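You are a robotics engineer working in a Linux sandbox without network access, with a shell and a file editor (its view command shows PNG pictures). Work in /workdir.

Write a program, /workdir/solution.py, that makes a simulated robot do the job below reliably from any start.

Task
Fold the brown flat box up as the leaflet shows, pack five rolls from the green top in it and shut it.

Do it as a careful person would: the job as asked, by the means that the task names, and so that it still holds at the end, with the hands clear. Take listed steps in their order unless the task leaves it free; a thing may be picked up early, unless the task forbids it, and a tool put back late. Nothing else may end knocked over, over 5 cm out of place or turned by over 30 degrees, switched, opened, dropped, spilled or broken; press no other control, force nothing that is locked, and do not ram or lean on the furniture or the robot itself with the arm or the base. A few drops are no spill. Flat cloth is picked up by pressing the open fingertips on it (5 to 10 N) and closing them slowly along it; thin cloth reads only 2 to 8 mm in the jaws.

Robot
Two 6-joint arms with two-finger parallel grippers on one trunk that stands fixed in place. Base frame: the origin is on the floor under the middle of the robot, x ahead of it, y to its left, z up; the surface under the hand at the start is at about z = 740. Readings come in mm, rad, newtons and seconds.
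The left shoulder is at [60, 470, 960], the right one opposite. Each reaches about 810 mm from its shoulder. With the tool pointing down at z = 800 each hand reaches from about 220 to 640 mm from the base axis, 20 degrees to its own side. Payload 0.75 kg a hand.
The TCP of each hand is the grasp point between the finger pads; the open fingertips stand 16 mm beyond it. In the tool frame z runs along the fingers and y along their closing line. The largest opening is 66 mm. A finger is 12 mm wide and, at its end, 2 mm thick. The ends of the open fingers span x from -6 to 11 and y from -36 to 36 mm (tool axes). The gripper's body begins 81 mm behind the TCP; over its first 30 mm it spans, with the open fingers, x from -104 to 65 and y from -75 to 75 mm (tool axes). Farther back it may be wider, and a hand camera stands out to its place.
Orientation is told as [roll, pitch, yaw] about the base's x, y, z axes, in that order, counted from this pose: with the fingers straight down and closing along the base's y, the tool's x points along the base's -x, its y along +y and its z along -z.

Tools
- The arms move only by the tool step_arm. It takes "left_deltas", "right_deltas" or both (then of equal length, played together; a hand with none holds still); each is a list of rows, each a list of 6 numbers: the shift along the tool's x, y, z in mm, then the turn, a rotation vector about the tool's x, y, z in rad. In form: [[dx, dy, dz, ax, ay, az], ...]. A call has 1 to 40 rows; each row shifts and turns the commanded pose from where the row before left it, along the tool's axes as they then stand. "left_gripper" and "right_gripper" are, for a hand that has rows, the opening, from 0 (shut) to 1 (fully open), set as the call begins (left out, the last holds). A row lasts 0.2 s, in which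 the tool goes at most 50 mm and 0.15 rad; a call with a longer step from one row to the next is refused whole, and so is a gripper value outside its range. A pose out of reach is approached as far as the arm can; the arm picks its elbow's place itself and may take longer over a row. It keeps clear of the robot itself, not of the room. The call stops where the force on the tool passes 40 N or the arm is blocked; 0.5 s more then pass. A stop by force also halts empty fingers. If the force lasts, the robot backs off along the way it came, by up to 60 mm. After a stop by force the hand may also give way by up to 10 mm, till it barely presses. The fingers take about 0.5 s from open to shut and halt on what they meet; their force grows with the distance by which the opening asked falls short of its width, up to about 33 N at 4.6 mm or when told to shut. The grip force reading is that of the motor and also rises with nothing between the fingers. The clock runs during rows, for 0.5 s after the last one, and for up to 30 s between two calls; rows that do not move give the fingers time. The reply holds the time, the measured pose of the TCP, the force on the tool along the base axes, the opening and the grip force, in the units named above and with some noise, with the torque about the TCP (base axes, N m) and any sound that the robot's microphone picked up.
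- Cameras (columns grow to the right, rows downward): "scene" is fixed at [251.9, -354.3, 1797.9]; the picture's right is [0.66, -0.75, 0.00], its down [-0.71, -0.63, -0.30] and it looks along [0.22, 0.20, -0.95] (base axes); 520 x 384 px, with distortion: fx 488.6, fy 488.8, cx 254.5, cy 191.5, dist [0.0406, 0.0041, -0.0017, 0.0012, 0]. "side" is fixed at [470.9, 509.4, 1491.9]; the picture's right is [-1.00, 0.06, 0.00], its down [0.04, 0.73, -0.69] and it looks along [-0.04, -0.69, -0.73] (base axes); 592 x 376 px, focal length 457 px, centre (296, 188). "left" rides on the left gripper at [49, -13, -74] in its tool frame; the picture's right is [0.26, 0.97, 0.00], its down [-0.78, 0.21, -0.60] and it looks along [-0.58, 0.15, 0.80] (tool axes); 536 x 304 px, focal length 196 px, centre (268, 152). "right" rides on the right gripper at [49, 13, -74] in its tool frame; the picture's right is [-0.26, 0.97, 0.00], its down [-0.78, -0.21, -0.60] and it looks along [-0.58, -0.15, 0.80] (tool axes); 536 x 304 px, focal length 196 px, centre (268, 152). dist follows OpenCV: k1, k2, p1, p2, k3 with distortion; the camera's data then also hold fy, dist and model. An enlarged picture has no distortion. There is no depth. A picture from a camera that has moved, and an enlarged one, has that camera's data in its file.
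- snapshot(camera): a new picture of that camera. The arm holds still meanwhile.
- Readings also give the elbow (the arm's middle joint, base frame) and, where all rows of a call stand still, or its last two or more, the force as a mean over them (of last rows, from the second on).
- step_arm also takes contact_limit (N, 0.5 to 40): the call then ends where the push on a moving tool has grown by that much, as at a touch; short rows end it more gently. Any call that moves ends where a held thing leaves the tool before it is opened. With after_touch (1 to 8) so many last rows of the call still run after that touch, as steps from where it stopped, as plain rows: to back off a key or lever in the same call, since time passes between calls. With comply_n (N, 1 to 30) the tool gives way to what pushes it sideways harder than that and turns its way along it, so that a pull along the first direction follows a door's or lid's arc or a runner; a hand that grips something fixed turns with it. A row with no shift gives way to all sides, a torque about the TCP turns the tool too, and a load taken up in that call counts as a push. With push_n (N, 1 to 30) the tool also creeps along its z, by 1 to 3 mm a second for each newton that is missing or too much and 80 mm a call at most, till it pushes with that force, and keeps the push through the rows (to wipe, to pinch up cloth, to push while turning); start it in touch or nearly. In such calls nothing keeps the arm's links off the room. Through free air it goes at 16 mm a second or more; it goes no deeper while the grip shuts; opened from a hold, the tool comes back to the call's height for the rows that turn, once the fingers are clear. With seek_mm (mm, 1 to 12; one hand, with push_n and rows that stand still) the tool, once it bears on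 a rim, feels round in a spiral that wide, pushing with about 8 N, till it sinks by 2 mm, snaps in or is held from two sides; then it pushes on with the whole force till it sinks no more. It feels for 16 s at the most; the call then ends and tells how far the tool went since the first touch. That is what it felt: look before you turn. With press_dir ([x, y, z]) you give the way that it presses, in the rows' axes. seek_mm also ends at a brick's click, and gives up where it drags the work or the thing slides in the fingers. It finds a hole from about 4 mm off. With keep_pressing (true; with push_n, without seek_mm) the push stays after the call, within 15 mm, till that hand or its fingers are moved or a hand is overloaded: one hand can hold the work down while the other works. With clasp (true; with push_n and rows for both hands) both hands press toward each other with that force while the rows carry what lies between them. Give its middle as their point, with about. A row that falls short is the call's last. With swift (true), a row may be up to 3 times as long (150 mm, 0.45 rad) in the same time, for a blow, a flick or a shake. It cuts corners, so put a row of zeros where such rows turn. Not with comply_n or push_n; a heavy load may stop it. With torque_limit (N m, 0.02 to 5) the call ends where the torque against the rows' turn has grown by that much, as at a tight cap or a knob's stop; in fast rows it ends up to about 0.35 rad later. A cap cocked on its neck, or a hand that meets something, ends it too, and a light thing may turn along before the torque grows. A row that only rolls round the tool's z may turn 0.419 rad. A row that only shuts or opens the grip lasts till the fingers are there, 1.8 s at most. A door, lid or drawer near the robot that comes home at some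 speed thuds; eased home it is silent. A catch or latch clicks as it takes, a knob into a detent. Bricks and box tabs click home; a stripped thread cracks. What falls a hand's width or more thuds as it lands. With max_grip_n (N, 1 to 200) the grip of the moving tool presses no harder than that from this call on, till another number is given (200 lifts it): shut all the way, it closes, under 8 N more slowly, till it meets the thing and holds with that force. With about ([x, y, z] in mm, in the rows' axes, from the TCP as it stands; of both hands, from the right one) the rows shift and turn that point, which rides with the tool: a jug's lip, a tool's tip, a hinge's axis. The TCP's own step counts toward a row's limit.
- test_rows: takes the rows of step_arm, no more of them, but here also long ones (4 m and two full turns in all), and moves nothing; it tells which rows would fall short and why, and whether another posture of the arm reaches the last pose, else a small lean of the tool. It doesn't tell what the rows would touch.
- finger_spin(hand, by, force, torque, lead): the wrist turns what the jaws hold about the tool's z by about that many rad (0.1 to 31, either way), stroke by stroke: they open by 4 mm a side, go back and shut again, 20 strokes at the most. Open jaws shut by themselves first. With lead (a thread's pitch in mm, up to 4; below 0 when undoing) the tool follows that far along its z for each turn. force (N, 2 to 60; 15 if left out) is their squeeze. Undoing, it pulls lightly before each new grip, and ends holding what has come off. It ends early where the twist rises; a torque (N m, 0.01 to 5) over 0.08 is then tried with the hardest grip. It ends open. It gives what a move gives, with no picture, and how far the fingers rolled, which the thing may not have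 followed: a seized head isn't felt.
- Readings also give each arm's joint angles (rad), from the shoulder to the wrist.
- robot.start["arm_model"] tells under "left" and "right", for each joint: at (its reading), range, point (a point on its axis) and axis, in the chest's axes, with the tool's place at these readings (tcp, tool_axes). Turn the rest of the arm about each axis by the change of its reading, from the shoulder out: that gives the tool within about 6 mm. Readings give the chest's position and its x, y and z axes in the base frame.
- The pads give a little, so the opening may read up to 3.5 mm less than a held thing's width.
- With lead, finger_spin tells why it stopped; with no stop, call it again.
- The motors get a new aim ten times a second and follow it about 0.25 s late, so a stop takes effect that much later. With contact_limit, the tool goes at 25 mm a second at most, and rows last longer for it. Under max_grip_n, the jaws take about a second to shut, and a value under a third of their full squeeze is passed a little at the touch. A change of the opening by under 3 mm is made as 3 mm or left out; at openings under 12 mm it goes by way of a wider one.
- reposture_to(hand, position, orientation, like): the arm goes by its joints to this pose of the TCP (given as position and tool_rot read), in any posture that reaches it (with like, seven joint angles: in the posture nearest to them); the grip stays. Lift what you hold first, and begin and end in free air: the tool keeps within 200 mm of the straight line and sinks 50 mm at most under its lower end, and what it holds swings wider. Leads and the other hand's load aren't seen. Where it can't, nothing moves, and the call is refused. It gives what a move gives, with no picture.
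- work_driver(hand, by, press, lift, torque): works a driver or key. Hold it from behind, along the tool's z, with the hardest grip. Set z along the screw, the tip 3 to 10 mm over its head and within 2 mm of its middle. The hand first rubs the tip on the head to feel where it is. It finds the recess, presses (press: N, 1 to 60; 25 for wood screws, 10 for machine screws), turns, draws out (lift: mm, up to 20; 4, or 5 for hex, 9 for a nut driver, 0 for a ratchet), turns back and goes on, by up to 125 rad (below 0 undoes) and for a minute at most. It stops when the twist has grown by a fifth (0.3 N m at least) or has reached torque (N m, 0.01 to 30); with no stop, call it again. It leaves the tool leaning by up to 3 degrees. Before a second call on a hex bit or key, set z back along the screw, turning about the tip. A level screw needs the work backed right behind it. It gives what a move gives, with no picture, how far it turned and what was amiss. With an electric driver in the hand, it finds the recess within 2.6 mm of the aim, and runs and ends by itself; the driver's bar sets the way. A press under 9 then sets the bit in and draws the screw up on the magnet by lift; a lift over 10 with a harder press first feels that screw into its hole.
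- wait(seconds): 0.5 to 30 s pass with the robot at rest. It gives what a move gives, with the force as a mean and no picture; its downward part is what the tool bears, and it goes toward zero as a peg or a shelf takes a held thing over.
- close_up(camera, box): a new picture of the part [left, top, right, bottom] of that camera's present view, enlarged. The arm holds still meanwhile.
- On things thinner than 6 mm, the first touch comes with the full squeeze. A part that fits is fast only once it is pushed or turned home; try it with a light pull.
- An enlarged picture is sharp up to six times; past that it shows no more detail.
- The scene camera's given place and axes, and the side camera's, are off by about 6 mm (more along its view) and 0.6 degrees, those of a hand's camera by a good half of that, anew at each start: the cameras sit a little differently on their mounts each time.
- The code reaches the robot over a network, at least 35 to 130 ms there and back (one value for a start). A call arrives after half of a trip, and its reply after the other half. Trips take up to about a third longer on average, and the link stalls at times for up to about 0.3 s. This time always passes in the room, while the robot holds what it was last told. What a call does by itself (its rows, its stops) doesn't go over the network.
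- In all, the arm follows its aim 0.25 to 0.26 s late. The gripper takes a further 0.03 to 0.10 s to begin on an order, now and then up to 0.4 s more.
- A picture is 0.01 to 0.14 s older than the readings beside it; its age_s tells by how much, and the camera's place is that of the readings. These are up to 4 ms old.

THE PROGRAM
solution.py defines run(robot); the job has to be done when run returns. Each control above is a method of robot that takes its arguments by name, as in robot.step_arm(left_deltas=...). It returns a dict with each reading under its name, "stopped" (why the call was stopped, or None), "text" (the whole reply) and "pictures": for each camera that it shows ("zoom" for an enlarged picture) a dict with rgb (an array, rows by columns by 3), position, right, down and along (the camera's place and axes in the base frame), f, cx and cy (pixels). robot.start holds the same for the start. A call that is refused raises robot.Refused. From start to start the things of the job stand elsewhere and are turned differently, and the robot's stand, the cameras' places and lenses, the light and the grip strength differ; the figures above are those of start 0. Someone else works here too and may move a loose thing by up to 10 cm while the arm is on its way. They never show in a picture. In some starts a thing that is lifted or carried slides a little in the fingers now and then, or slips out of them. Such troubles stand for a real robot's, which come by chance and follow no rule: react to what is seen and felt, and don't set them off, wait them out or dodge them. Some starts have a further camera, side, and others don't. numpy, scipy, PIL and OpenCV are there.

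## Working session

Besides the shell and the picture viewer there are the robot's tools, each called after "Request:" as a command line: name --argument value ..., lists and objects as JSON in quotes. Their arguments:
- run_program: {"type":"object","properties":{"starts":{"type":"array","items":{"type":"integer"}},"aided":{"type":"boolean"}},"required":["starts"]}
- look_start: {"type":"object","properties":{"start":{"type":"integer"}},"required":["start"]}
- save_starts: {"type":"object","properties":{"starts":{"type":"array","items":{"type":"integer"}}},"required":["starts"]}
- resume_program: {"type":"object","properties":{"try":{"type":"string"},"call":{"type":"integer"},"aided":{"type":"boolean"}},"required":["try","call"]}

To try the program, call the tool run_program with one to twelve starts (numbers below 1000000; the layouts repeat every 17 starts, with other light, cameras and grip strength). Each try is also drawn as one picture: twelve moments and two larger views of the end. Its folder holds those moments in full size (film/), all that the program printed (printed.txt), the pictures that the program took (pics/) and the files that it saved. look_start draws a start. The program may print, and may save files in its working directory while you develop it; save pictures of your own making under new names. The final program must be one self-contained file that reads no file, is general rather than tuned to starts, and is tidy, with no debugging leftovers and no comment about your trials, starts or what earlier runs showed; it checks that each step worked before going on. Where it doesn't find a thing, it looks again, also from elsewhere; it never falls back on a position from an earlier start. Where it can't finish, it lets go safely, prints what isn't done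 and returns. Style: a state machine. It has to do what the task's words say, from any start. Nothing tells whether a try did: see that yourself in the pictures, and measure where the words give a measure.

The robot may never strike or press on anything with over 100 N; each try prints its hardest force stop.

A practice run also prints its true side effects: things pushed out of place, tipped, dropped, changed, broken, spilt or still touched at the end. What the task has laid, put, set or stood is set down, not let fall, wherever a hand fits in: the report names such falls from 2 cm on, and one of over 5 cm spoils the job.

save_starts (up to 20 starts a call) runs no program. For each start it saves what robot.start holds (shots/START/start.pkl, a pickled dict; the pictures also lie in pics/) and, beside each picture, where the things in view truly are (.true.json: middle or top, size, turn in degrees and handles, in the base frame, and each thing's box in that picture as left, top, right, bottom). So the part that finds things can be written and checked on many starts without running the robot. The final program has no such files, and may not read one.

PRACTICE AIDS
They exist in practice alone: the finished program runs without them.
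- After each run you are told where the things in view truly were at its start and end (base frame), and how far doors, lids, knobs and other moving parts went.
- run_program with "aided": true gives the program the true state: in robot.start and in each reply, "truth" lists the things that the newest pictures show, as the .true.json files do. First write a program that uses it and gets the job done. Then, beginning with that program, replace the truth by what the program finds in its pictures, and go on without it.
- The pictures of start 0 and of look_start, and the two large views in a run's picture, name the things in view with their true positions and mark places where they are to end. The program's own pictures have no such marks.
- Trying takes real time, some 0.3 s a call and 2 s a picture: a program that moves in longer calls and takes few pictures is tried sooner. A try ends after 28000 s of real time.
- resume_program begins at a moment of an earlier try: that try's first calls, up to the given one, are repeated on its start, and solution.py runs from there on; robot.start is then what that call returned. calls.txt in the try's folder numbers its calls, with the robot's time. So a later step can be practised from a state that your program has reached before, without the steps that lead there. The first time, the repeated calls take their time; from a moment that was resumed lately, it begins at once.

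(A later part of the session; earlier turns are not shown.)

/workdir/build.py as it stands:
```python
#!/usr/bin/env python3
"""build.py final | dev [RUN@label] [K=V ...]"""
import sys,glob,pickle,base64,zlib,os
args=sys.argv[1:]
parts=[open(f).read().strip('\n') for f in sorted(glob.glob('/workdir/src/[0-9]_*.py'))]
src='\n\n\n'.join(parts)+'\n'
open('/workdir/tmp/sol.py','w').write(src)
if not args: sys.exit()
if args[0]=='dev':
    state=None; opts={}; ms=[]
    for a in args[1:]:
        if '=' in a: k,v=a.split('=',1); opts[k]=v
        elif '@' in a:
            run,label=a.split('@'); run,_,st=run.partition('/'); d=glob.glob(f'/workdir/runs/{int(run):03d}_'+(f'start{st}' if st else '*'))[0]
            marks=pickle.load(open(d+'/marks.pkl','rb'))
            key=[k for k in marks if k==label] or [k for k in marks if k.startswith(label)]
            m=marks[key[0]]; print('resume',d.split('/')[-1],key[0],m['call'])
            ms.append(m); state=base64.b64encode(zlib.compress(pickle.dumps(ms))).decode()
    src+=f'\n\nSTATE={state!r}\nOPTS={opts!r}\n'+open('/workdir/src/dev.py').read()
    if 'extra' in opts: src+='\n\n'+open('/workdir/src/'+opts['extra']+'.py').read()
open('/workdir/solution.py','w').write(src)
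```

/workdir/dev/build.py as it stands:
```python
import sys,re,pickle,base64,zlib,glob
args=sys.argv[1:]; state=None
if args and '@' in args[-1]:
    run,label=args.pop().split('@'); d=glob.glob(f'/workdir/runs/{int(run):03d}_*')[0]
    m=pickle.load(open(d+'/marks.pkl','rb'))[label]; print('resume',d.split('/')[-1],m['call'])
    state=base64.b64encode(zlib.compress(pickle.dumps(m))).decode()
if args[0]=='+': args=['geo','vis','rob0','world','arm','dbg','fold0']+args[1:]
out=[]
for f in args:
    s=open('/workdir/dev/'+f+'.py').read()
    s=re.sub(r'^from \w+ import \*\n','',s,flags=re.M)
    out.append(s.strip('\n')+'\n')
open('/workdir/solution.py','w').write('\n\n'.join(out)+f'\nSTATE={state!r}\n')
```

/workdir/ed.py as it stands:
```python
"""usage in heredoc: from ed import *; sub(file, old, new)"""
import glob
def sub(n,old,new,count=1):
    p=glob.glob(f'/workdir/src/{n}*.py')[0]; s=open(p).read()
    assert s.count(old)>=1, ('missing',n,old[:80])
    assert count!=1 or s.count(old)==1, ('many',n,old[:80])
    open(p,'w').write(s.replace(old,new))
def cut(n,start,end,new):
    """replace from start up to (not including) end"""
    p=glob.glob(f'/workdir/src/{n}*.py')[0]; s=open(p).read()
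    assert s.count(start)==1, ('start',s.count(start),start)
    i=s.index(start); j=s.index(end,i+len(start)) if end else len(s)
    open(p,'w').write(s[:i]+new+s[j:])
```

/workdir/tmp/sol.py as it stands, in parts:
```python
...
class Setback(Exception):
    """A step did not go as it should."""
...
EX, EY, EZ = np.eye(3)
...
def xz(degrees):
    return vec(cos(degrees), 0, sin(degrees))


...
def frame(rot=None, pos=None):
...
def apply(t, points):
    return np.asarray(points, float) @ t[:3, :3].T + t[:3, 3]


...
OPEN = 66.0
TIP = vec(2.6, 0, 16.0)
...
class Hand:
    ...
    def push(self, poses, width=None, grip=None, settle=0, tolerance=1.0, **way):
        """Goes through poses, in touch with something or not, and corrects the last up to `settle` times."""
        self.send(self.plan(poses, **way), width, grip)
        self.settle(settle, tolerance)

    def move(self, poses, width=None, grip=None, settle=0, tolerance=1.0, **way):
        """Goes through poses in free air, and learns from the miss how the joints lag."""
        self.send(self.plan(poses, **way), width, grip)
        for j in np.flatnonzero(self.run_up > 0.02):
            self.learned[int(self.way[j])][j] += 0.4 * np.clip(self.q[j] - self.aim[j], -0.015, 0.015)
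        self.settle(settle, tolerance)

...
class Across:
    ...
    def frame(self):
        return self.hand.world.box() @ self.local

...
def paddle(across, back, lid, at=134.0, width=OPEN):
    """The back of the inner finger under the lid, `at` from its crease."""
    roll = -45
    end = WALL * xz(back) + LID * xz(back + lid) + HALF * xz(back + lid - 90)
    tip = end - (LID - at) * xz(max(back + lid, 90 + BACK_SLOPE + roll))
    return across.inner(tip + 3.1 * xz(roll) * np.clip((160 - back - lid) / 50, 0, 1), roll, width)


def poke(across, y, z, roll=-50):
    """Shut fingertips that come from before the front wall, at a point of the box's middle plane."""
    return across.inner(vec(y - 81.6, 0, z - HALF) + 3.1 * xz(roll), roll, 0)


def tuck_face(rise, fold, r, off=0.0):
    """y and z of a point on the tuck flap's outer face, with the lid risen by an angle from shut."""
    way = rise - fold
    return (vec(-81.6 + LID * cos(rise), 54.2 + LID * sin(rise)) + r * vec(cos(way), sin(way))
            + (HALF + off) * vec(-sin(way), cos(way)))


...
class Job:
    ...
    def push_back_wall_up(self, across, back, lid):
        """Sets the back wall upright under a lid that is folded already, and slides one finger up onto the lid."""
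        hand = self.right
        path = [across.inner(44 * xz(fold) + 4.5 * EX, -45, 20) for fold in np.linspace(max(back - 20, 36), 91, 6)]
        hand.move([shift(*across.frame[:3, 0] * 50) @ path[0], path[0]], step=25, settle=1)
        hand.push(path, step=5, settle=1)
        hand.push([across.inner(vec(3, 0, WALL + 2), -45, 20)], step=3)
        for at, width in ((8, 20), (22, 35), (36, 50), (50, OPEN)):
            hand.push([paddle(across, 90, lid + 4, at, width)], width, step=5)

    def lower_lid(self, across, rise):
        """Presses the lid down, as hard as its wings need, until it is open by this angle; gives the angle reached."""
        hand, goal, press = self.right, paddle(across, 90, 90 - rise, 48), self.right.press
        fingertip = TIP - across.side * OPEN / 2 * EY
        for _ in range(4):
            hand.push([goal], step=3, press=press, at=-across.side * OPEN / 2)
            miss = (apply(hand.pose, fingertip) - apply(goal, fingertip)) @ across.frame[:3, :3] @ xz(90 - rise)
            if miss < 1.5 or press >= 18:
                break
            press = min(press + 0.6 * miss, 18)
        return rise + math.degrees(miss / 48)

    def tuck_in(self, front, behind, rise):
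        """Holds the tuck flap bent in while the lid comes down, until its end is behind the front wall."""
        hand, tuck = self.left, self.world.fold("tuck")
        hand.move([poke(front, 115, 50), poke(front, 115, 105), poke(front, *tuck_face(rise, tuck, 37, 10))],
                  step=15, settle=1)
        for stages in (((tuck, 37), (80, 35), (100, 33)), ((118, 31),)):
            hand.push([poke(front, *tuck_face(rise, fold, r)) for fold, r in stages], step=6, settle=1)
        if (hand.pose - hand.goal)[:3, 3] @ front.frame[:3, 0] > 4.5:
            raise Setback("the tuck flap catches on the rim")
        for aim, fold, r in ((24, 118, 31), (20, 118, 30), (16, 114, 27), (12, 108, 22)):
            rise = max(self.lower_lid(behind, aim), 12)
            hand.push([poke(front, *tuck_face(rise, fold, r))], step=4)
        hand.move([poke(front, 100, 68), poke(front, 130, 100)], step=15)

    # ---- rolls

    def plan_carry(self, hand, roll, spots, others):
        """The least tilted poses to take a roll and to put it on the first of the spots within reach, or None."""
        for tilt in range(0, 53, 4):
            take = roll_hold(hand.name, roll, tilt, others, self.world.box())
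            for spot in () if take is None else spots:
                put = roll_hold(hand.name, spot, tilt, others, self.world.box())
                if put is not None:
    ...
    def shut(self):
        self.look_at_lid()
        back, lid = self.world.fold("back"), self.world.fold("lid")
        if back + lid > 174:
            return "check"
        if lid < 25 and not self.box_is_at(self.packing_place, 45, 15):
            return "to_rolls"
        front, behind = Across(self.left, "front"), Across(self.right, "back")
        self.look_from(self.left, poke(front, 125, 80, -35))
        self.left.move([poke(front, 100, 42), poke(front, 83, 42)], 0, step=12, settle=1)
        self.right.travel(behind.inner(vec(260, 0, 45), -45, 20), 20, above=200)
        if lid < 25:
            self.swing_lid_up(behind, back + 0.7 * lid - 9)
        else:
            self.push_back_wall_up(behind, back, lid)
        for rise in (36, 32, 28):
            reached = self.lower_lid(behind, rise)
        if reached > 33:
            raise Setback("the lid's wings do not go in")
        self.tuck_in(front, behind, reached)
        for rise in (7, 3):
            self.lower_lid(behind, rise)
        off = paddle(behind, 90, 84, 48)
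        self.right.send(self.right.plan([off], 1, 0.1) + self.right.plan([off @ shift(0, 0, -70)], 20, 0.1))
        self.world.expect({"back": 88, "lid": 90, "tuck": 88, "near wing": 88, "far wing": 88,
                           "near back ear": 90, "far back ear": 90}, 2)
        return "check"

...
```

```bash
cd /workdir; sed -E 's/(FBE|NBE|FFE|NFE|FS|NS|front|inner)=[-0-9]+ //g' runs/158_start421/log.txt | cut -c1-200; ls runs/158_start421
```

```text
start keys ['stopped', 'text', 't', 'left_position', 'left_tool_rot']
=== MARK shut.836 real 0
837 1314s look_at_lid:2007 R14 tip -150,-171,199 miss -0,-1,-1 w66 g0 F-5,-11,-3 | NW=93 rim=91 tuck=65 box 401 61 0 
838 SEE right look_at_lid:2007 ok clash 0.01 1.1s box 396 60 0.4 err [-4.5 -1.   0.4] rim=75/91 inner=101/88 lid=6/-0
839 1318s shut:2044 L14 tip 2,129,82 miss 2,2,4 w66 g0 F1,-1,5 | NW=93 rim=91 tuck=65 box 401 61 0 
840 SEE left shut:2044 ok clash 0.01 0.1s box 397 61 0.3 err [-4.4  0.4  0.3] rim=75/91 inner=101/88 lid=6/-0
841 1320s shut:2045 L6 tip -0,88,38 miss -0,3,-2 w0 g24 F-7,5,5 | NW=93 rim=91 tuck=65 box 401 61 0 
842 1321s shut:2045 L1 tip 0,86,38 miss 0,1,-2 w0 g23 F-7,4,6 | NW=93 rim=91 tuck=65 box 401 61 0 
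843 1325s shut:2046 R17 tip 2,-351,43 miss 2,-2,3 w20 g0 F-8,-0,5 | rim=91 tuck=65 box 401 61 0 
844 1327s swing_lid_up:1708 R5 tip 0,-282,36 miss 0,-1,-1 w20 g0 F-8,-4,5 | FW=93 NW=93 rim=91 tuck=65 box 401 61 0 
845 1332s swing_lid_up:1711 R24 tip -1,-81,156 miss -1,-3,-4 w66 g0 F-9,-10,2 | back=90 FW=93 lid=12 NW=93 rim=91 tuck=65 box 401 61 0 
846 1335s swing_lid_up:1714 R11 tip -1,-64,93 miss -1,-0,0 w66 g1 F1,0,7 | back=90 FW=93 lid=35 NW=93 rim=89 box 401 61 0 
847 1336s swing_lid_up:1714 R4 tip -0,-68,71 miss -0,1,3 w66 g1 F-8,-8,7 | back=90 FW=93 lid=45 rim=88 tuck=65 box 401 61 0 
848 1337s swing_lid_up:1714 R1 tip -0,-67,68 miss -0,2,1 w66 g0 F-8,-8,8 | back=90 FW=93 lid=48 rim=88 tuck=65 box 401 61 0 
849 1338s lower_lid:1731 R3 tip 0,-66,63 miss 0,2,3 w66 g1 F-9,-8,9 | back=90 FW=93 lid=53 rim=88 tuck=65 box 401 61 0 
850 1339s lower_lid:1731 R1 tip 0,-66,62 miss 0,2,2 w66 g1 F-2,-2,7 | back=90 FW=93 lid=54 rim=88 tuck=65 box 401 61 0 
851 1340s lower_lid:1731 R2 tip 0,-66,57 miss 0,-0,-0 w66 g1 F-9,-7,8 | back=90 FW=93 lid=60 rim=88 tuck=65 box 401 61 0 
852 1341s lower_lid:1731 R2 tip 0,-64,54 miss 0,-1,0 w66 g1 F-7,-7,8 | back=90 FW=93 lid=64 rim=88 tuck=65 box 401 61 0 
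853 1344s tuck_in:2300 L9 tip 0,92,114 miss 0,-0,1 w0 g23 F-0,1,-7 | back=90 FW=93 lid=64 rim=88 tuck=65 box 401 61 0 
854 1344s tuck_in:2300 L1 tip 2,91,113 miss 2,-1,0 w0 g23 F-7,2,3 | back=90 FW=93 lid=65 rim=88 tuck=65 box 401 61 0 
855 1346s tuck_in:2302 L2 tip 1,86,104 miss 1,-0,-1 w0 g24 F-8,6,4 | back=90 FW=93 lid=65 rim=88 tuck=65 box 401 61 0 
856 1346s tuck_in:2302 L2 tip 0,83,98 miss 0,1,-1 w0 g24 F-8,5,4 | back=90 FW=93 lid=65 rim=88 tuck=65 box 401 61 0 
857 1348s tuck_in:2302 L2 tip 0,78,94 miss 0,1,-2 w0 g24 F-8,7,5 | back=90 FW=93 lid=65 rim=88 tuck=76 box 401 61 0 
858 1348s tuck_in:2302 L1 tip 0,75,91 miss 0,2,-2 w0 g23 F-7,7,4 | back=90 FW=93 lid=66 rim=88 tuck=84 box 401 61 0 
waited back=90 FW=93 lid=66 rim=88 tuck=85 box 402 61 0
860 1353s tuck_in:2302 L1 tip 1,73,89 miss 1,3,-2 w0 g24 F-9,8,5 | back=90 FW=93 lid=66 rim=88 tuck=90 box 402 61 0 
861 1354s tuck_in:2302 L1 tip 3,68,88 miss 3,2,-1 w0 g24 F-8,8,5 | back=88 FW=93 lid=71 rim=88 tuck=91 box 402 61 0 
T f104 left back=88 FW=93 lid=71 rim=88 tuck=91 box 402 61 0
T f104 right back=88 FW=93 lid=71 rim=88 tuck=91 box 402 61 0
T f104 scene back=88 lid=71 rim=88 tuck=91 box 402 61 0
T f104 side back=88 FW=93 lid=71 rim=88 tuck=91 box 402 61 0
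867 1355s tuck_in:2302 L1 tip 3,65,88 miss 3,3,-1 w0 g24 F-8,8,6 | back=86 FW=93 lid=74 rim=88 tuck=93 box 402 61 0 
868 1356s tuck_in:2302 L1 tip 3,63,86 miss 3,4,-2 w0 g24 F-7,10,5 | back=86 FW=93 lid=74 rim=88 tuck=100 box 402 61 0 
SHOT end back=86 lid=74 rim=88 tuck=100 box 402 61 0 [[405.0, 58.0, 753.0, 0.0], [451.0, 97.0, 753.0, 0.0], [355.0, 99.0, 753.0, 0.0], [356.0, 19.0, 753.0, 0.0], [452.0, 18.0, 753.0, 0.0]]
END real 61 offsets [ 1.1  0.5 -0.6 -2.6  2.  -2.8] [ 1.2  0.1  0.1 -3.4  0.9  2.2]
calls.txt
end.png
f104_left.png
f104_right.png
f104_scene.png
f104_side.png
film
film.png
log.txt
looks.pkl
marks.pkl
pics
printed.txt
solution.py
```

```bash
cd /workdir; python3 - <<'E'
import cv2,numpy as np
ims=[cv2.imread(f'runs/158_start421/f104_{c}.png') for c in ('left','right','scene','side')]
print([i.shape for i in ims])
ims=[cv2.resize(i,(900,int(i.shape[0]*900/i.shape[1])),interpolation=cv2.INTER_CUBIC) for i in ims]
h=max(i.shape[0] for i in ims); ims=[np.pad(i,((0,h-i.shape[0]),(0,0),(0,0))) for i in ims]
cv2.imwrite('tmp/m.png',np.vstack([np.hstack(ims[:2]),np.hstack(ims[2:])]))
E
```

```text
[(304, 536, 3), (304, 536, 3), (385, 520, 3), (376, 592, 3)]
```

View /workdir/tmp/m.png

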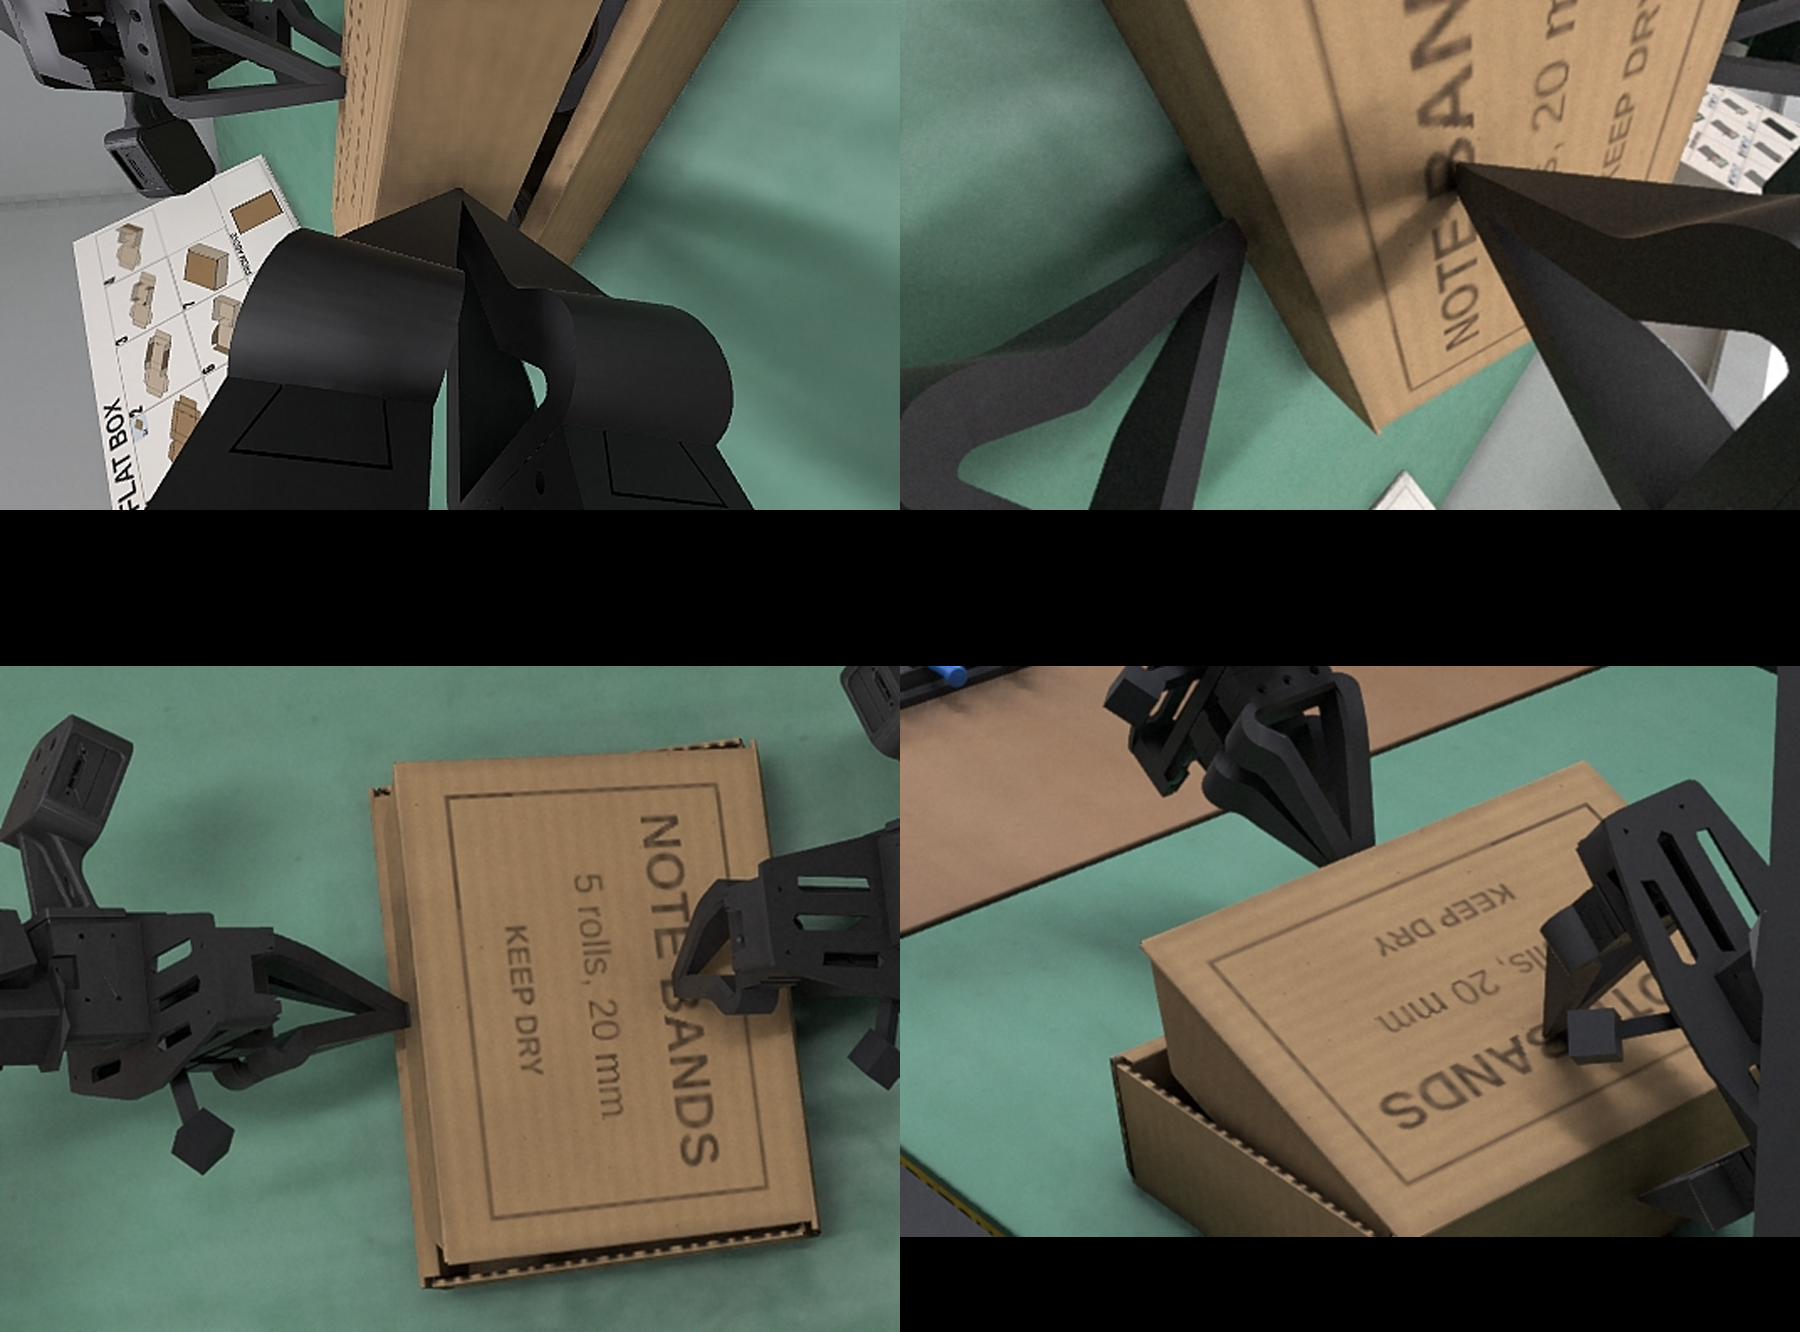

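```bash
cd /workdir; sed -E 's/(FBE|NBE|FFE|NFE|FS|NS|front|inner|FW|NW|rim)=[-0-9/]+ //g' runs/156_start421/log.txt | cut -c1-150 | head -60; echo; sed -E 's/(FBE|NBE|FFE|NFE|FS|NS|front|inner|FW|NW|rim)=[-0-9/]+ //g' runs/154_start421/log.txt | cut -c1-150 | grep -A45 "MARK shut" | head -60
```

```text
start keys ['stopped', 'text', 't', 'left_position', 'left_tool_rot']
=== MARK shut.919 real 0
920 1442s look_at_lid:2007 R14 tip -151,-170,200 miss -1,0,-0 w66 g0 F-5,-11,-2 | back=52 lid=53 tuck=29 box 400 60 -1 
921 SEE right look_at_lid:2007 ok clash 0.01 1.1s box 396 58 -0.4 err [-4.  -1.8  0.6] back=52/52 lid=53/53 NW=88/92
922 1447s shut:2044 L14 tip 1,127,76 miss 1,-0,-2 w66 g0 F-4,3,3 | lid=53 tuck=29 box 400 60 -1 
923 SEE left shut:2044 ok clash 0.01 0.1s box 395 60 -0.8 err [-4.6 -0.   0.2] NW=88/92
924 1449s shut:2045 L6 tip 3,84,40 miss 3,-1,1 w0 g23 F-8,6,6 | tuck=29 box 400 60 -1 
925 1450s shut:2045 L1 tip 3,84,40 miss 3,-1,1 w0 g23 F-1,0,4 | tuck=29 box 400 59 -1 
926 1454s shut:2046 R17 tip 1,-350,41 miss 1,-1,2 w20 g0 F-8,-1,6 | back=52 box 400 59 -1 
927 1456s push_back_wall_up:1720 R9 tip -1,-129,16 miss -1,-1,-4 w20 g0 F-7,-7,6 | back=52 lid=53 box 400 59 -1 
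928 1457s push_back_wall_up:1720 R1 tip 1,-128,19 miss 1,0,-1 w20 g0 F4,2,-8 | back=52 lid=53 box 400 59 -1 
929 1460s push_back_wall_up:1721 R11 tip 2,-96,37 miss 2,-3,-1 w20 g0 F-7,-10,6 | back=84 lid=53 tuck=30 box 401 60 -1 
930 1460s push_back_wall_up:1721 R1 tip 1,-93,37 miss 1,-1,-1 w20 g0 F-8,-10,5 | back=87 lid=53 tuck=30 box 401 60 -1 
931 1462s push_back_wall_up:1722 R4 tip 1,-94,47 miss 1,-2,-2 w20 g0 F4,2,-9 | back=88 lid=54 tuck=30 box 401 60 -1 
932 1463s push_back_wall_up:1724 R2 tip 2,-86,52 miss 2,-3,-0 w20 g0 F-8,-10,5 | back=90 lid=56 tuck=30 box 401 60 -1 
933 1464s push_back_wall_up:1724 R2 tip 2,-79,53 miss 2,-2,-1 w34 g0 F-7,-11,5 | back=90 lid=63 tuck=30 box 401 60 -1 
934 1465s push_back_wall_up:1724 R2 tip 1,-73,55 miss 1,-2,-2 w50 g0 F-9,-10,5 | back=89 lid=63 tuck=30 box 401 60 -1 
935 1466s push_back_wall_up:1724 R2 tip 2,-67,56 miss 2,-2,-3 w66 g0 F-9,-9,6 | back=88 lid=65 tuck=30 box 401 60 -1 
936 1467s lower_lid:1731 R2 tip -1,-68,62 miss -1,-1,2 w66 g0 F10,9,-8 | back=84 lid=64 tuck=30 box 400 60 -1 
937 1468s lower_lid:1731 R1 tip -2,-70,61 miss -2,-2,1 w66 g0 F4,4,-6 | back=84 lid=64 tuck=30 box 400 60 -1 
938 1469s lower_lid:1731 R1 tip -2,-70,61 miss -2,-3,1 w66 g0 F7,7,-5 | back=84 lid=64 tuck=30 box 400 60 -1 
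939 1469s lower_lid:1731 R1 tip -2,-71,60 miss -2,-4,0 w66 g0 F6,7,-3 | back=84 lid=64 tuck=30 box 400 60 -1 
940 1470s lower_lid:1731 R2 tip -1,-69,49 miss -1,-3,-8 w66 g0 F-7,-7,7 | back=86 lid=75 tuck=30 box 400 60 -1 
941 1472s lower_lid:1731 R2 tip -1,-68,47 miss -1,-4,-8 w66 g0 F-8,-10,9 | back=86 lid=78 tuck=30 box 400 60 -1 
942 1474s tuck_in:1741 L9 tip -1,102,114 miss -1,0,-1 w0 g23 F0,1,-8 | back=86 lid=79 tuck=30 box 400 60 -1 
943 1475s tuck_in:1741 L1 tip 2,101,116 miss 2,-1,1 w0 g23 F9,-3,-5 | back=86 lid=79 tuck=30 box 400 60 -1 
944 1477s tuck_in:1744 L10 tip 1,75,75 miss 1,3,-0 w0 g23 F-8,6,4 | back=87 lid=82 tuck=53 box 400 56 -1 
945 1478s tuck_in:1744 L1 tip 1,72,75 miss 1,0,-1 w0 g23 F-9,7,5 | back=87 lid=82 tuck=53 box 400 54 -1 
946 1479s tuck_in:1744 L2 tip 2,66,76 miss 2,5,-1 w0 g23 F-9,10,4 | back=87 lid=83 tuck=54 box 401 52 -1 
947 1480s tuck_in:1744 L1 tip 3,65,76 miss 3,3,-1 w0 g23 F-10,11,5 | back=87 lid=83 tuck=59 box 402 51 -1 
948 1481s lower_lid:1731 R2 tip 0,-68,44 miss 0,-6,-8 w66 g0 F-7,-11,10 | back=87 lid=83 tuck=60 box 402 51 -1 
949 1482s tuck_in:1749 L3 tip 4,66,68 miss 4,3,-0 w0 g23 F-1,4,6 | back=87 lid=85 tuck=57 box 402 51 -1 
950 1483s lower_lid:1731 R2 tip 1,-68,41 miss 1,-7,-7 w66 g0 F-9,-15,11 | back=87 lid=85 tuck=55 box 402 51 -1 
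951 1484s tuck_in:1749 L3 tip 5,68,62 miss 5,4,3 w0 g23 F-5,9,11 | back=87 lid=88 tuck=42 box 403 51 -1 
952 1486s lower_lid:1731 R2 tip 2,-68,39 miss 2,-9,-7 w66 g0 F-12,-19,14 | back=87 lid=88 tuck=38 box 403 51 -1 
953 1486s tuck_in:1749 L1 tip 5,69,61 miss 5,2,4 w0 g23 F1,4,9 | back=87 lid=88 tuck=38 box 403 51 -1 
954 1488s lower_lid:1731 R2 tip 3,-67,38 miss 3,-8,-4 w66 g0 F-10,-19,15 | back=87 lid=88 tuck=37 box 404 52 -1 
955 1488s tuck_in:1749 L2 tip 3,71,62 miss 3,1,1 w0 g23 F10,-4,-8 | back=87 lid=89 tuck=34 box 404 55 -1 
956 1490s tuck_in:1750 L6 tip 1,130,98 miss 1,-2,0 w0 g23 F9,-4,-7 | back=88 lid=89 tuck=34 box 404 55 -1 
957 1491s lower_lid:1731 R2 tip 3,-61,37 miss 3,-4,-1 w66 g0 F-6,-12,13 | back=88 lid=89 tuck=30 box 404 57 -1 
958 1492s lower_lid:1731 R2 tip 4,-60,37 miss 4,-3,2 w66 g0 F-7,-12,16 | back=88 lid=90 tuck=25 box 405 59 -1 
959 1493s lower_lid:1731 R1 tip 4,-59,37 miss 4,-2,2 w66 g0 F-2,-6,15 | back=88 lid=90 tuck=24 box 405 60 -1 
960 1494s lower_lid:1731 R1 tip 4,-59,36 miss 4,-2,2 w66 g0 F-1,-5,15 | back=88 lid=90 tuck=20 box 405 60 -1 
961 1495s lower_lid:1731 R1 tip 4,-59,36 miss 4,-2,1 w66 g0 F1,-3,15 | back=88 lid=90 tuck=19 box 405 60 -1 
962 1497s shut:2059 R7 tip -1,-108,85 miss -1,-1,-2 w66 g0 F10,8,-7 | back=59 lid=56 box 403 60 -1 
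=== MARK check.962 real 67
963 1502s park:1291 R23 tip -92,-663,245 miss -3,-2,1 w66 g0 F-7,5,-4 | lid=55 tuck=29 box 403 60 -1 
964 1505s check:2072 L14 tip -31,150,109 miss -1,-0,-1 w66 g0 F7,-4,-4 | lid=55 tuck=29 box 403 60 -1 
965 SEE left check:2072 ok clash 0.01 1.0s box 399 60 -0.9 err [-4.2 -0.3  0.1] lid=52/55 tuck=88/29 NW=88/92
!!! SETBACK check the lid does not stay shut check:2083
966 1507s let_go:2095 L2 tip -35,150,109 miss -0,-0,0 w66 g0 F5,-3,-4 | lid=55 tuck=29 box 403 60 -1 
967 1509s let_go:2096 L6 tip -41,163,181 miss -2,0,-3 w66 g0 F-0,-1,-7 | lid=55 tuck=29 box 403 60 -1 
968 1513s park:1291 L14 tip -107,366,244 miss 0,-3,-0 w66 g0 F9,-2,1 | box 403 60 -1 
969 SEE scene locate:1321 ok clash 0.00 0.2s box 396 59 -0.7 err [-6.8 -0.6  0.3] inner=101/91
970 SEE scene recover:2106 ok clash 0.01 1.1s box 397 59 -0.8 err [-6.5 -0.7  0.2] inner=101/91
970 SEE scene recover:2106 ok clash 0.01 0.4s box 397 59 -0.8 err [-6.4 -0.7  0.2] inner=101/91
=== MARK shut.970 real 78
971 1519s look_at_lid:2007 R14 tip -151,-168,201 miss -1,2,1 w66 g0 F-4,-11,-4 | back=52 lid=55 tuck=29 box 403 60 -1 
972 SEE right look_at_lid:2007 ok clash 0.01 1.0s box 399 59 -0.4 err [-4.5 -0.7  0.6] back=51/52 lid=56/55 NW=88/92
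973 1524s shut:2044 L14 tip -0,128,78 miss -0,0,-0 w66 g0 F-2,1,3 | lid=55 tuck=29 box 403 60 -1 

=== MARK shut.872 real 87
873 1368s look_at_lid:2005 R14 tip -151,-173,202 miss -1,-3,2 w66 g0 F-5,-11,-3 | tuck=65 box 401 61 0 
874 SEE right look_at_lid:2005 ok clash 0.01 1.5s box 397 60 0.4 err [-4.5 -1.1  0.4] inner=101/88
875 1373s shut:2042 L14 tip 2,128,81 miss 2,1,3 w66 g0 F1,-1,4 | tuck=65 box 401 61 0 
876 SEE left shut:2042 ok clash 0.01 0.2s box 396 61 0.3 err [-4.5  0.2  0.3] inner=101/88
877 1375s shut:2043 L6 tip 3,85,37 miss 3,0,-2 w0 g26 F-7,4,6 | box 401 61 0 
878 1376s shut:2043 L1 tip 3,84,39 miss 3,-1,-0 w0 g26 F9,-3,-9 | box 401 61 0 
879 1380s shut:2044 R17 tip 2,-351,38 miss 2,-2,-1 w20 g0 F-9,-1,6 | tuck=65 box 401 61 0 
880 1382s swing_lid_up:1708 R5 tip 0,-282,35 miss 0,-1,-2 w20 g0 F-8,-3,5 | tuck=65 box 401 61 0 
881 1387s swing_lid_up:1711 R24 tip 1,-81,156 miss 1,-3,-3 w66 g0 F-9,-10,2 | lid=12 tuck=65 box 401 61 0 
882 1390s swing_lid_up:1714 R11 tip -1,-65,94 miss -1,-1,1 w66 g0 F1,-0,8 | back=90 lid=35 box 401 60 0 
883 1391s swing_lid_up:1714 R1 tip 0,-66,91 miss 0,-2,-1 w66 g0 F-8,-9,6 | back=90 lid=36 box 401 60 0 
884 1392s swing_lid_up:1714 R4 tip 0,-66,72 miss 0,3,5 w66 g1 F-4,-4,8 | back=90 lid=46 box 401 60 0 
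885 1393s swing_lid_up:1714 R1 tip 0,-67,68 miss 0,1,0 w66 g1 F-9,-8,6 | back=90 lid=49 box 401 60 0 
886 1394s lower_lid:1731 R3 tip 0,-66,64 miss 0,2,4 w66 g0 F-7,-8,7 | back=90 lid=53 tuck=65 box 401 60 0 
887 1395s lower_lid:1731 R1 tip 1,-65,62 miss 1,2,3 w66 g0 F-2,-1,7 | back=90 lid=56 tuck=65 box 401 60 0 
888 1396s lower_lid:1731 R2 tip 0,-65,56 miss 0,-0,0 w66 g0 F-7,-7,8 | back=90 lid=62 tuck=65 box 401 60 0 
889 1397s lower_lid:1731 R2 tip 0,-63,52 miss 0,-0,-1 w66 g1 F-7,-7,7 | back=90 lid=68 tuck=65 box 401 60 0 
890 1400s tuck_in:1741 L9 tip -0,92,103 miss -0,0,-2 w0 g26 F-8,5,4 | back=90 lid=69 tuck=65 box 401 60 0 
891 1400s tuck_in:1741 L1 tip 1,92,105 miss 1,-0,1 w0 g26 F-10,3,3 | back=90 lid=69 tuck=65 box 401 60 0 
892 1402s tuck_in:1744 L6 tip 3,71,84 miss 3,2,-1 w0 g25 F-8,6,5 | back=90 lid=72 tuck=87 box 401 60 0 
893 1403s tuck_in:1744 L1 tip 3,69,86 miss 3,-1,1 w0 g25 F1,2,-6 | back=89 lid=74 tuck=87 box 401 60 0 
894 1404s tuck_in:1744 L2 tip 7,66,84 miss 7,7,-0 w0 g26 F-7,14,8 | back=86 lid=77 tuck=83 box 401 58 0 
895 1405s tuck_in:1744 L1 tip 8,66,83 miss 8,6,-0 w0 g26 F-7,18,8 | back=86 lid=77 tuck=83 box 402 58 0 
896 1406s lower_lid:1731 R2 tip 1,-64,48 miss 1,-4,-0 w66 g1 F-9,-13,11 | back=86 lid=77 tuck=83 box 402 58 0 
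897 1407s tuck_in:1747 L2 tip 8,69,77 miss 8,7,-1 w0 g25 F-1,5,7 | back=86 lid=77 tuck=84 box 402 58 0 
898 1408s lower_lid:1731 R2 tip 2,-63,48 miss 2,-4,3 w66 g1 F-12,-19,16 | back=86 lid=77 tuck=84 box 402 58 0 
899 1409s lower_lid:1731 R1 tip 2,-63,48 miss 2,-4,3 w66 g1 F-13,-16,16 | back=86 lid=77 tuck=84 box 402 58 0 
900 1410s lower_lid:1731 R1 tip 2,-63,49 miss 2,-4,3 w66 g1 F-7,-12,19 | back=87 lid=77 tuck=84 box 402 58 0 
901 1410s lower_lid:1731 R1 tip 3,-63,49 miss 3,-4,3 w66 g1 F-9,-13,22 | back=87 lid=77 tuck=84 box 402 58 0 
902 1411s tuck_in:1747 L1 tip 5,69,80 miss 5,4,1 w0 g26 F9,-3,-7 | back=87 lid=77 tuck=84 box 403 58 0 
903 1412s lower_lid:1731 R2 tip 4,-63,49 miss 4,-4,7 w66 g1 F-6,-11,22 | back=87 lid=76 tuck=85 box 403 58 0 
904 1413s lower_lid:1731 R1 tip 4,-62,49 miss 4,-4,6 w66 g1 F-7,-10,29 | back=87 lid=76 tuck=85 box 403 59 0 
905 1414s lower_lid:1731 R1 tip 5,-63,48 miss 5,-5,6 w66 g1 F-2,-4,33 | back=86 lid=77 tuck=83 box 403 59 0 
906 1415s lower_lid:1731 R1 tip 6,-63,49 miss 6,-5,6 w66 g1 F3,1,34 | back=86 lid=77 tuck=83 box 403 59 0 
907 1416s tuck_in:1747 L1 tip 2,68,82 miss 2,1,1 w0 g25 F9,-7,-7 | back=86 lid=77 tuck=83 box 403 59 0 
908 1418s tuck_in:1748 L6 tip 1,132,99 miss 1,0,1 w0 g25 F9,-4,-7 | back=87 lid=90 tuck=22 box 401 54 1 
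909 1419s lower_lid:1731 R2 tip 3,-66,37 miss 3,-9,-1 w66 g1 F1,1,27 | back=87 lid=90 tuck=18 box 401 54 1 
910 1420s lower_lid:1731 R2 tip 3,-66,36 miss 3,-9,2 w66 g1 F-6,-5,32 | back=88 lid=91 tuck=4 box 401 54 1 
911 1422s shut:2057 R7 tip -2,-109,86 miss -2,-3,-1 w66 g0 F7,5,-8 | back=59 lid=55 box 400 60 -1 
=== MARK check.911 real 152
912 1427s park:1291 R23 tip -103,-661,243 miss -0,-0,-1 w66 g0 F-7,5,-5 | lid=53 tuck=29 box 400 60 -1 
913 1430s check:2070 L14 tip -30,150,110 miss -0,0,0 w66 g0 F11,-6,-4 | tuck=29 box 400 60 -1 
914 SEE left check:2070 ok clash 0.01 1.4s box 396 60 -0.9 err [-3.8  0.5  0.1] tuck=88/29 NW=88/92
!!! SETBACK check the lid does not stay shut check:2081
915 1433s let_go:2093 L2 tip -34,150,110 miss -0,-0,0 w66 g0 F8,-5,-4 | tuck=29 box 400 60 -1 
--
=== MARK shut.919 real 165
920 1445s look_at_lid:2005 R14 tip -151,-170,200 miss -1,0,0 w66 g0 F-5,-12,-3 | back=52 lid=53 tuck=29 box 400 60 -1 
921 SEE right look_at_lid:2005 ok clash 0.01 1.4s box 395 59 -0.5 err [-4.5 -0.7  0.5] back=52/52 lid=53/53 NW=88/92
922 1450s shut:2042 L14 tip 0,127,77 miss 0,-1,-1 w66 g0 F-1,1,4 | tuck=29 box 400 60 -1 
923 SEE left shut:2042 ok clash 0.01 0.1s box 396 61 -0.9 err [-4.4  0.8  0.1] NW=88/92
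924 1452s shut:2043 L6 tip 4,84,40 miss 4,-1,0 w0 g25 F-6,6,6 | tuck=29 box 400 60 -1 
925 1453s shut:2043 L1 tip 4,84,40 miss 4,-1,0 w0 g26 F9,-3,-8 | tuck=29 box 400 60 -1 
926 1457s shut:2044 R17 tip 1,-349,41 miss 1,-1,2 w20 g0 F-9,-1,5 | box 400 60 -1 
   stop; stopped in row 9 (right hand): the force on the tool passed its limit at 40 N (the readings are from after the stop); the commanded pose is n
927 1459s push_back_wall_up:1720 R9 tip 2,-176,10 miss 2,-42,-1 w19 g0 F6,5,-2 | back=52 lid=53 box 400 60 -1 [stopped: stopped in row 9 (right hand):
!!! SETBACK shut stopped in row 9 (right hand): the force on the tool passed its limit at 40 N (the readings are from after the stop); the commanded p
929 1462s let_go:2093 L2 tip 3,84,41 miss 0,0,0 w30 g0 F-1,1,1 | back=50 lid=52 box 400 50 -1 
930 1463s let_go:2094 L5 tip 1,139,93 miss -1,-3,4 w30 g0 F10,-3,-7 | back=50 lid=52 box 400 50 -1 
```

```bash
cd /workdir; python3 - <<'E'
from ed import *
cut(6,'    def lower_lid(','    # ---- rolls','''    def lower_lid(self, across, rise):
        """Presses the lid down, as hard as its wings need, until it is open by this angle; gives the angle reached."""
        hand, goal, press = self.right, paddle(across, 90, 90 - rise, 48), self.right.press
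        fingertip = TIP - across.side * OPEN / 2 * EY

        def miss():
            return (apply(hand.pose, fingertip) - apply(goal, fingertip)) @ across.frame[:3, :3] @ xz(90 - rise)

        for _ in range(4):
            if miss() < 1.5:
                break
            hand.push([goal], step=3, press=press, at=-across.side * OPEN / 2)
            if press >= 18:
                break
            press = min(press + 0.6 * miss(), 18)
        return rise + math.degrees(miss() / 48)

    def tuck_in(self, front, behind, rise):
        """Holds the tuck flap bent in while the lid comes down, until its end is behind the front wall."""
        hand, tuck = self.left, self.world.fold("tuck")
        y, z = tuck_face(rise, tuck, 37, 10)
        hand.move([poke(front, 120, 50), poke(front, 120, z), poke(front, y, z)], step=15, settle=1)
        for stages in (((tuck, 37), (80, 35), (100, 33)), ((118, 31),)):
            hand.push([poke(front, *tuck_face(rise, fold, r)) for fold, r in stages], step=6, settle=1)
        if (hand.pose - hand.goal)[:3, 3] @ front.frame[:3, 0] > 4.5:
            raise Setback("the tuck flap catches on the rim")
        for aim, fold, r in ((26, 118, 31), (22, 118, 31), (19, 117, 29), (16, 114, 27), (12, 108, 22)):
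            rise = max(self.lower_lid(behind, aim), 12)
            hand.push([poke(front, *tuck_face(rise, fold, r))], step=4)
        hand.move([poke(front, 100, 68), poke(front, 130, 100)], step=15)

''')
sub(6,'for rise in (36, 32, 28):','for rise in (36, 33, 30):')
sub(6,'if reached > 33:','if reached > 35:')
sub(6,'paddle(across, 90, lid + 4, at, width)','paddle(across, 90, lid - 2, at, width)')
E
./build.py dev 152/421@shut 154/421@shut.919 truth=0 setbacks=2
```

```text
resume 152_start421 shut.836 836
resume 154_start421 shut.919 919
```

Request:
resume_program --try "154_start421" --call 919 --aided true

```text
start 421: the program ran to its end; ended at 1650 s after 130 calls; force stops 0; side effects: none; picture: runs/159_start421/film.png
truly, at the start (base frame, mm): brown flat box middle [479.0, -197.0, 741.0], turned 167.0 degrees; roll middle [503.0, 82.0, 750.0], turned 87.0 degrees; brown flat box inside top [478.0, -199.0, 743.0], turned 167.0 degrees; roll middle [321.0, 63.0, 750.0], turned -100.0 degrees; roll middle [521.0, 210.0, 750.0], turned 50.0 degrees; roll middle [374.0, 165.0, 750.0], turned -63.0 degrees; roll middle [406.0, 54.0, 750.0], turned 21.0 degrees; brown flat box right side middle [349.0, -168.0, 741.0], turned to 0.0 degrees (shut 90.0, open 0.0); brown flat box right front ear middle [372.0, -63.0, 741.0], turned to -0.0 degrees (shut 90.0, open 0.0); brown flat box right back ear middle [325.0, -273.0, 741.0], turned to 0.0 degrees (shut 90.0, open 0.0); brown flat box front wall middle [502.0, -92.0, 741.0], turned to -0.0 degrees (shut 90.0, open 0.0); brown flat box wall top middle [509.0, -62.0, 741.0], turned to -0.0 degrees (shut 90.0, open 0.0); brown flat box inner wall middle [515.0, -34.0, 741.0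], turned to -0.0 degrees (shut 90.0, open 0.0); brown flat box back wall middle [455.0, -303.0, 741.0], turned to -0.0 degrees (shut 90.0, open 0.0); brown flat box right lid wing middle [312.0, -380.0, 741.0], turned to 0.0 degrees (shut 90.0, open 0.0); brown flat box left side middle [609.0, -226.0, 741.0], turned to 0.0 degrees (shut 90.0, open 0.0)
truly, at the end (base frame, mm): brown flat box middle [400.0, 146.0, 741.0], turned 178.0 degrees; roll middle [403.0, 141.0, 753.0], turned -27.0 degrees; brown flat box inside top [400.0, 144.0, 743.0], turned 178.0 degrees; roll middle [452.0, 116.0, 753.0], turned 40.0 degrees; roll middle [355.0, 185.0, 753.0], turned -132.0 degrees; roll middle [351.0, 119.0, 753.0], turned -26.0 degrees; roll middle [456.0, 181.0, 753.0], turned -9.0 degrees; brown flat box wall top middle [402.0, 224.0, 795.0], turned to 87.4 degrees (shut 90.0, open 0.0); brown flat box front wall middle [403.0, 228.0, 768.0], turned to 89.5 degrees (shut 90.0, open 0.0); brown flat box inner wall middle [402.0, 220.0, 769.0], turned to 91.8 degrees (shut 90.0, open 0.0); brown flat box right front ear middle [325.0, 227.0, 768.0], turned to 89.6 degrees (shut 90.0, open 0.0); brown flat box right side middle [293.0, 149.0, 768.0], turned to 89.1 degrees (shut 90.0, open 0.0); brown flat box lid flap middle [398.0, 87.0, 946.0], turned to 34.7 degrees (shut 90.0, open 0.0); brown flat box right lid wing middle [296.0, 75.0, 855.0], turned to 91.3 degrees (shut 90.0, open 0.0); brown flat box left side middle [507.0, 142.0, 768.0], turned to 89.1 degrees (shut 90.0, open 0.0); brown flat box lid middle [397.0, 51.0, 857.0], turned to 53.0 degrees (shut 90.0, open 0.0)
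truly, parts that move: brown flat box right side turns from 90 (shut) to 0 (open) degrees: 0 at the start, 0 to 89.4 on the way, 89.1 at the end; brown flat box right front ear turns from 90 (shut) to 0 (open) degrees: -0 at the start, -0 to 90.9 on the way, 89.6 at the end; brown flat box right back ear turns from 90 (shut) to 0 (open) degrees: 0 at the start, 0 to 111.5 on the way, 88.7 at the end; brown flat box front wall turns from 90 (shut) to 0 (open) degrees: -0 at the start, -0 to 90.5 on the way, 89.5 at the end; brown flat box wall top turns from 90 (shut) to 0 (open) degrees: -0 at the start, -0 to 88.1 on the way, 87.4 at the end; brown flat box inner wall turns from 90 (shut) to 0 (open) degrees: -0 at the start, -0 to 91.8 on the way, 91.8 at the end; brown flat box back wall turns from 90 (shut) to 0 (open) degrees: -0 at the start, -0 to 91.2 on the way, 51.7 at the end; brown flat box right lid wing turns from 90 (shut) to 0 (open) degrees: 0 at the start, 0 to 92.5 on the way, 91.3 at the end
```

Request:
resume_program --try "152_start421" --call 836 --aided true

```text
start 421: the program ran to its end; ended at 1530 s after 136 calls; force stops 0; side effects: none; picture: runs/160_start421/film.png
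truly, at the start (base frame, mm): brown flat box middle [479.0, -197.0, 741.0], turned 167.0 degrees; roll middle [503.0, 82.0, 750.0], turned 87.0 degrees; brown flat box inside top [478.0, -199.0, 743.0], turned 167.0 degrees; roll middle [321.0, 63.0, 750.0], turned -100.0 degrees; roll middle [521.0, 210.0, 750.0], turned 50.0 degrees; roll middle [374.0, 165.0, 750.0], turned -63.0 degrees; roll middle [406.0, 54.0, 750.0], turned 21.0 degrees; brown flat box right side middle [349.0, -168.0, 741.0], turned to 0.0 degrees (shut 90.0, open 0.0); brown flat box right front ear middle [372.0, -63.0, 741.0], turned to -0.0 degrees (shut 90.0, open 0.0); brown flat box right back ear middle [325.0, -273.0, 741.0], turned to 0.0 degrees (shut 90.0, open 0.0); brown flat box front wall middle [502.0, -92.0, 741.0], turned to -0.0 degrees (shut 90.0, open 0.0); brown flat box wall top middle [509.0, -62.0, 741.0], turned to -0.0 degrees (shut 90.0, open 0.0); brown flat box inner wall middle [515.0, -34.0, 741.0], turned to -0.0 degrees (shut 90.0, open 0.0); brown flat box back wall middle [455.0, -303.0, 741.0], turned to -0.0 degrees (shut 90.0, open 0.0); brown flat box right lid wing middle [312.0, -380.0, 741.0], turned to 0.0 degrees (shut 90.0, open 0.0); brown flat box left side middle [609.0, -226.0, 741.0], turned to 0.0 degrees (shut 90.0, open 0.0)
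truly, at the end (base frame, mm): brown flat box middle [397.0, -53.0, 741.0], turned 179.0 degrees; roll middle [404.0, -8.0, 753.0], turned -14.0 degrees; brown flat box inside top [397.0, -55.0, 743.0], turned 179.0 degrees; roll middle [459.0, -9.0, 753.0], turned 50.0 degrees; roll middle [348.0, -7.0, 753.0], turned -145.0 degrees; roll middle [355.0, -71.0, 753.0], turned -12.0 degrees; roll middle [455.0, -75.0, 753.0], turned -14.0 degrees; brown flat box wall top middle [399.0, 25.0, 795.0], turned to 87.2 degrees (shut 90.0, open 0.0); brown flat box front wall middle [399.0, 28.0, 768.0], turned to 89.5 degrees (shut 90.0, open 0.0); brown flat box inner wall middle [399.0, 21.0, 769.0], turned to 92.0 degrees (shut 90.0, open 0.0); brown flat box right front ear middle [322.0, 27.0, 768.0], turned to 89.6 degrees (shut 90.0, open 0.0); brown flat box right side middle [291.0, -51.0, 768.0], turned to 89.1 degrees (shut 90.0, open 0.0); brown flat box lid flap middle [396.0, -114.0, 947.0], turned to 29.5 degrees (shut 90.0, open 0.0); brown flat box left side middle [504.0, -56.0, 768.0], turned to 89.1 degrees (shut 90.0, open 0.0); brown flat box right lid wing middle [294.0, -126.0, 855.0], turned to 91.6 degrees (shut 90.0, open 0.0); brown flat box lid middle [395.0, -149.0, 857.0], turned to 53.2 degrees (shut 90.0, open 0.0)
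truly, parts that move: brown flat box right side turns from 90 (shut) to 0 (open) degrees: 0 at the start, 0 to 89.5 on the way, 89.1 at the end; brown flat box right front ear turns from 90 (shut) to 0 (open) degrees: -0 at the start, -0 to 90.9 on the way, 89.6 at the end; brown flat box right back ear turns from 90 (shut) to 0 (open) degrees: 0 at the start, 0 to 113.2 on the way, 89.9 at the end; brown flat box front wall turns from 90 (shut) to 0 (open) degrees: -0 at the start, -0 to 90.5 on the way, 89.5 at the end; brown flat box wall top turns from 90 (shut) to 0 (open) degrees: -0 at the start, -0 to 90.7 on the way, 87.2 at the end; brown flat box inner wall turns from 90 (shut) to 0 (open) degrees: -0 at the start, -0 to 92 on the way, 92 at the end; brown flat box back wall turns from 90 (shut) to 0 (open) degrees: -0 at the start, -0 to 91.3 on the way, 53.1 at the end; brown flat box right lid wing turns from 90 (shut) to 0 (open) degrees: 0 at the start, 0 to 93.1 on the way, 91.6 at the end
```

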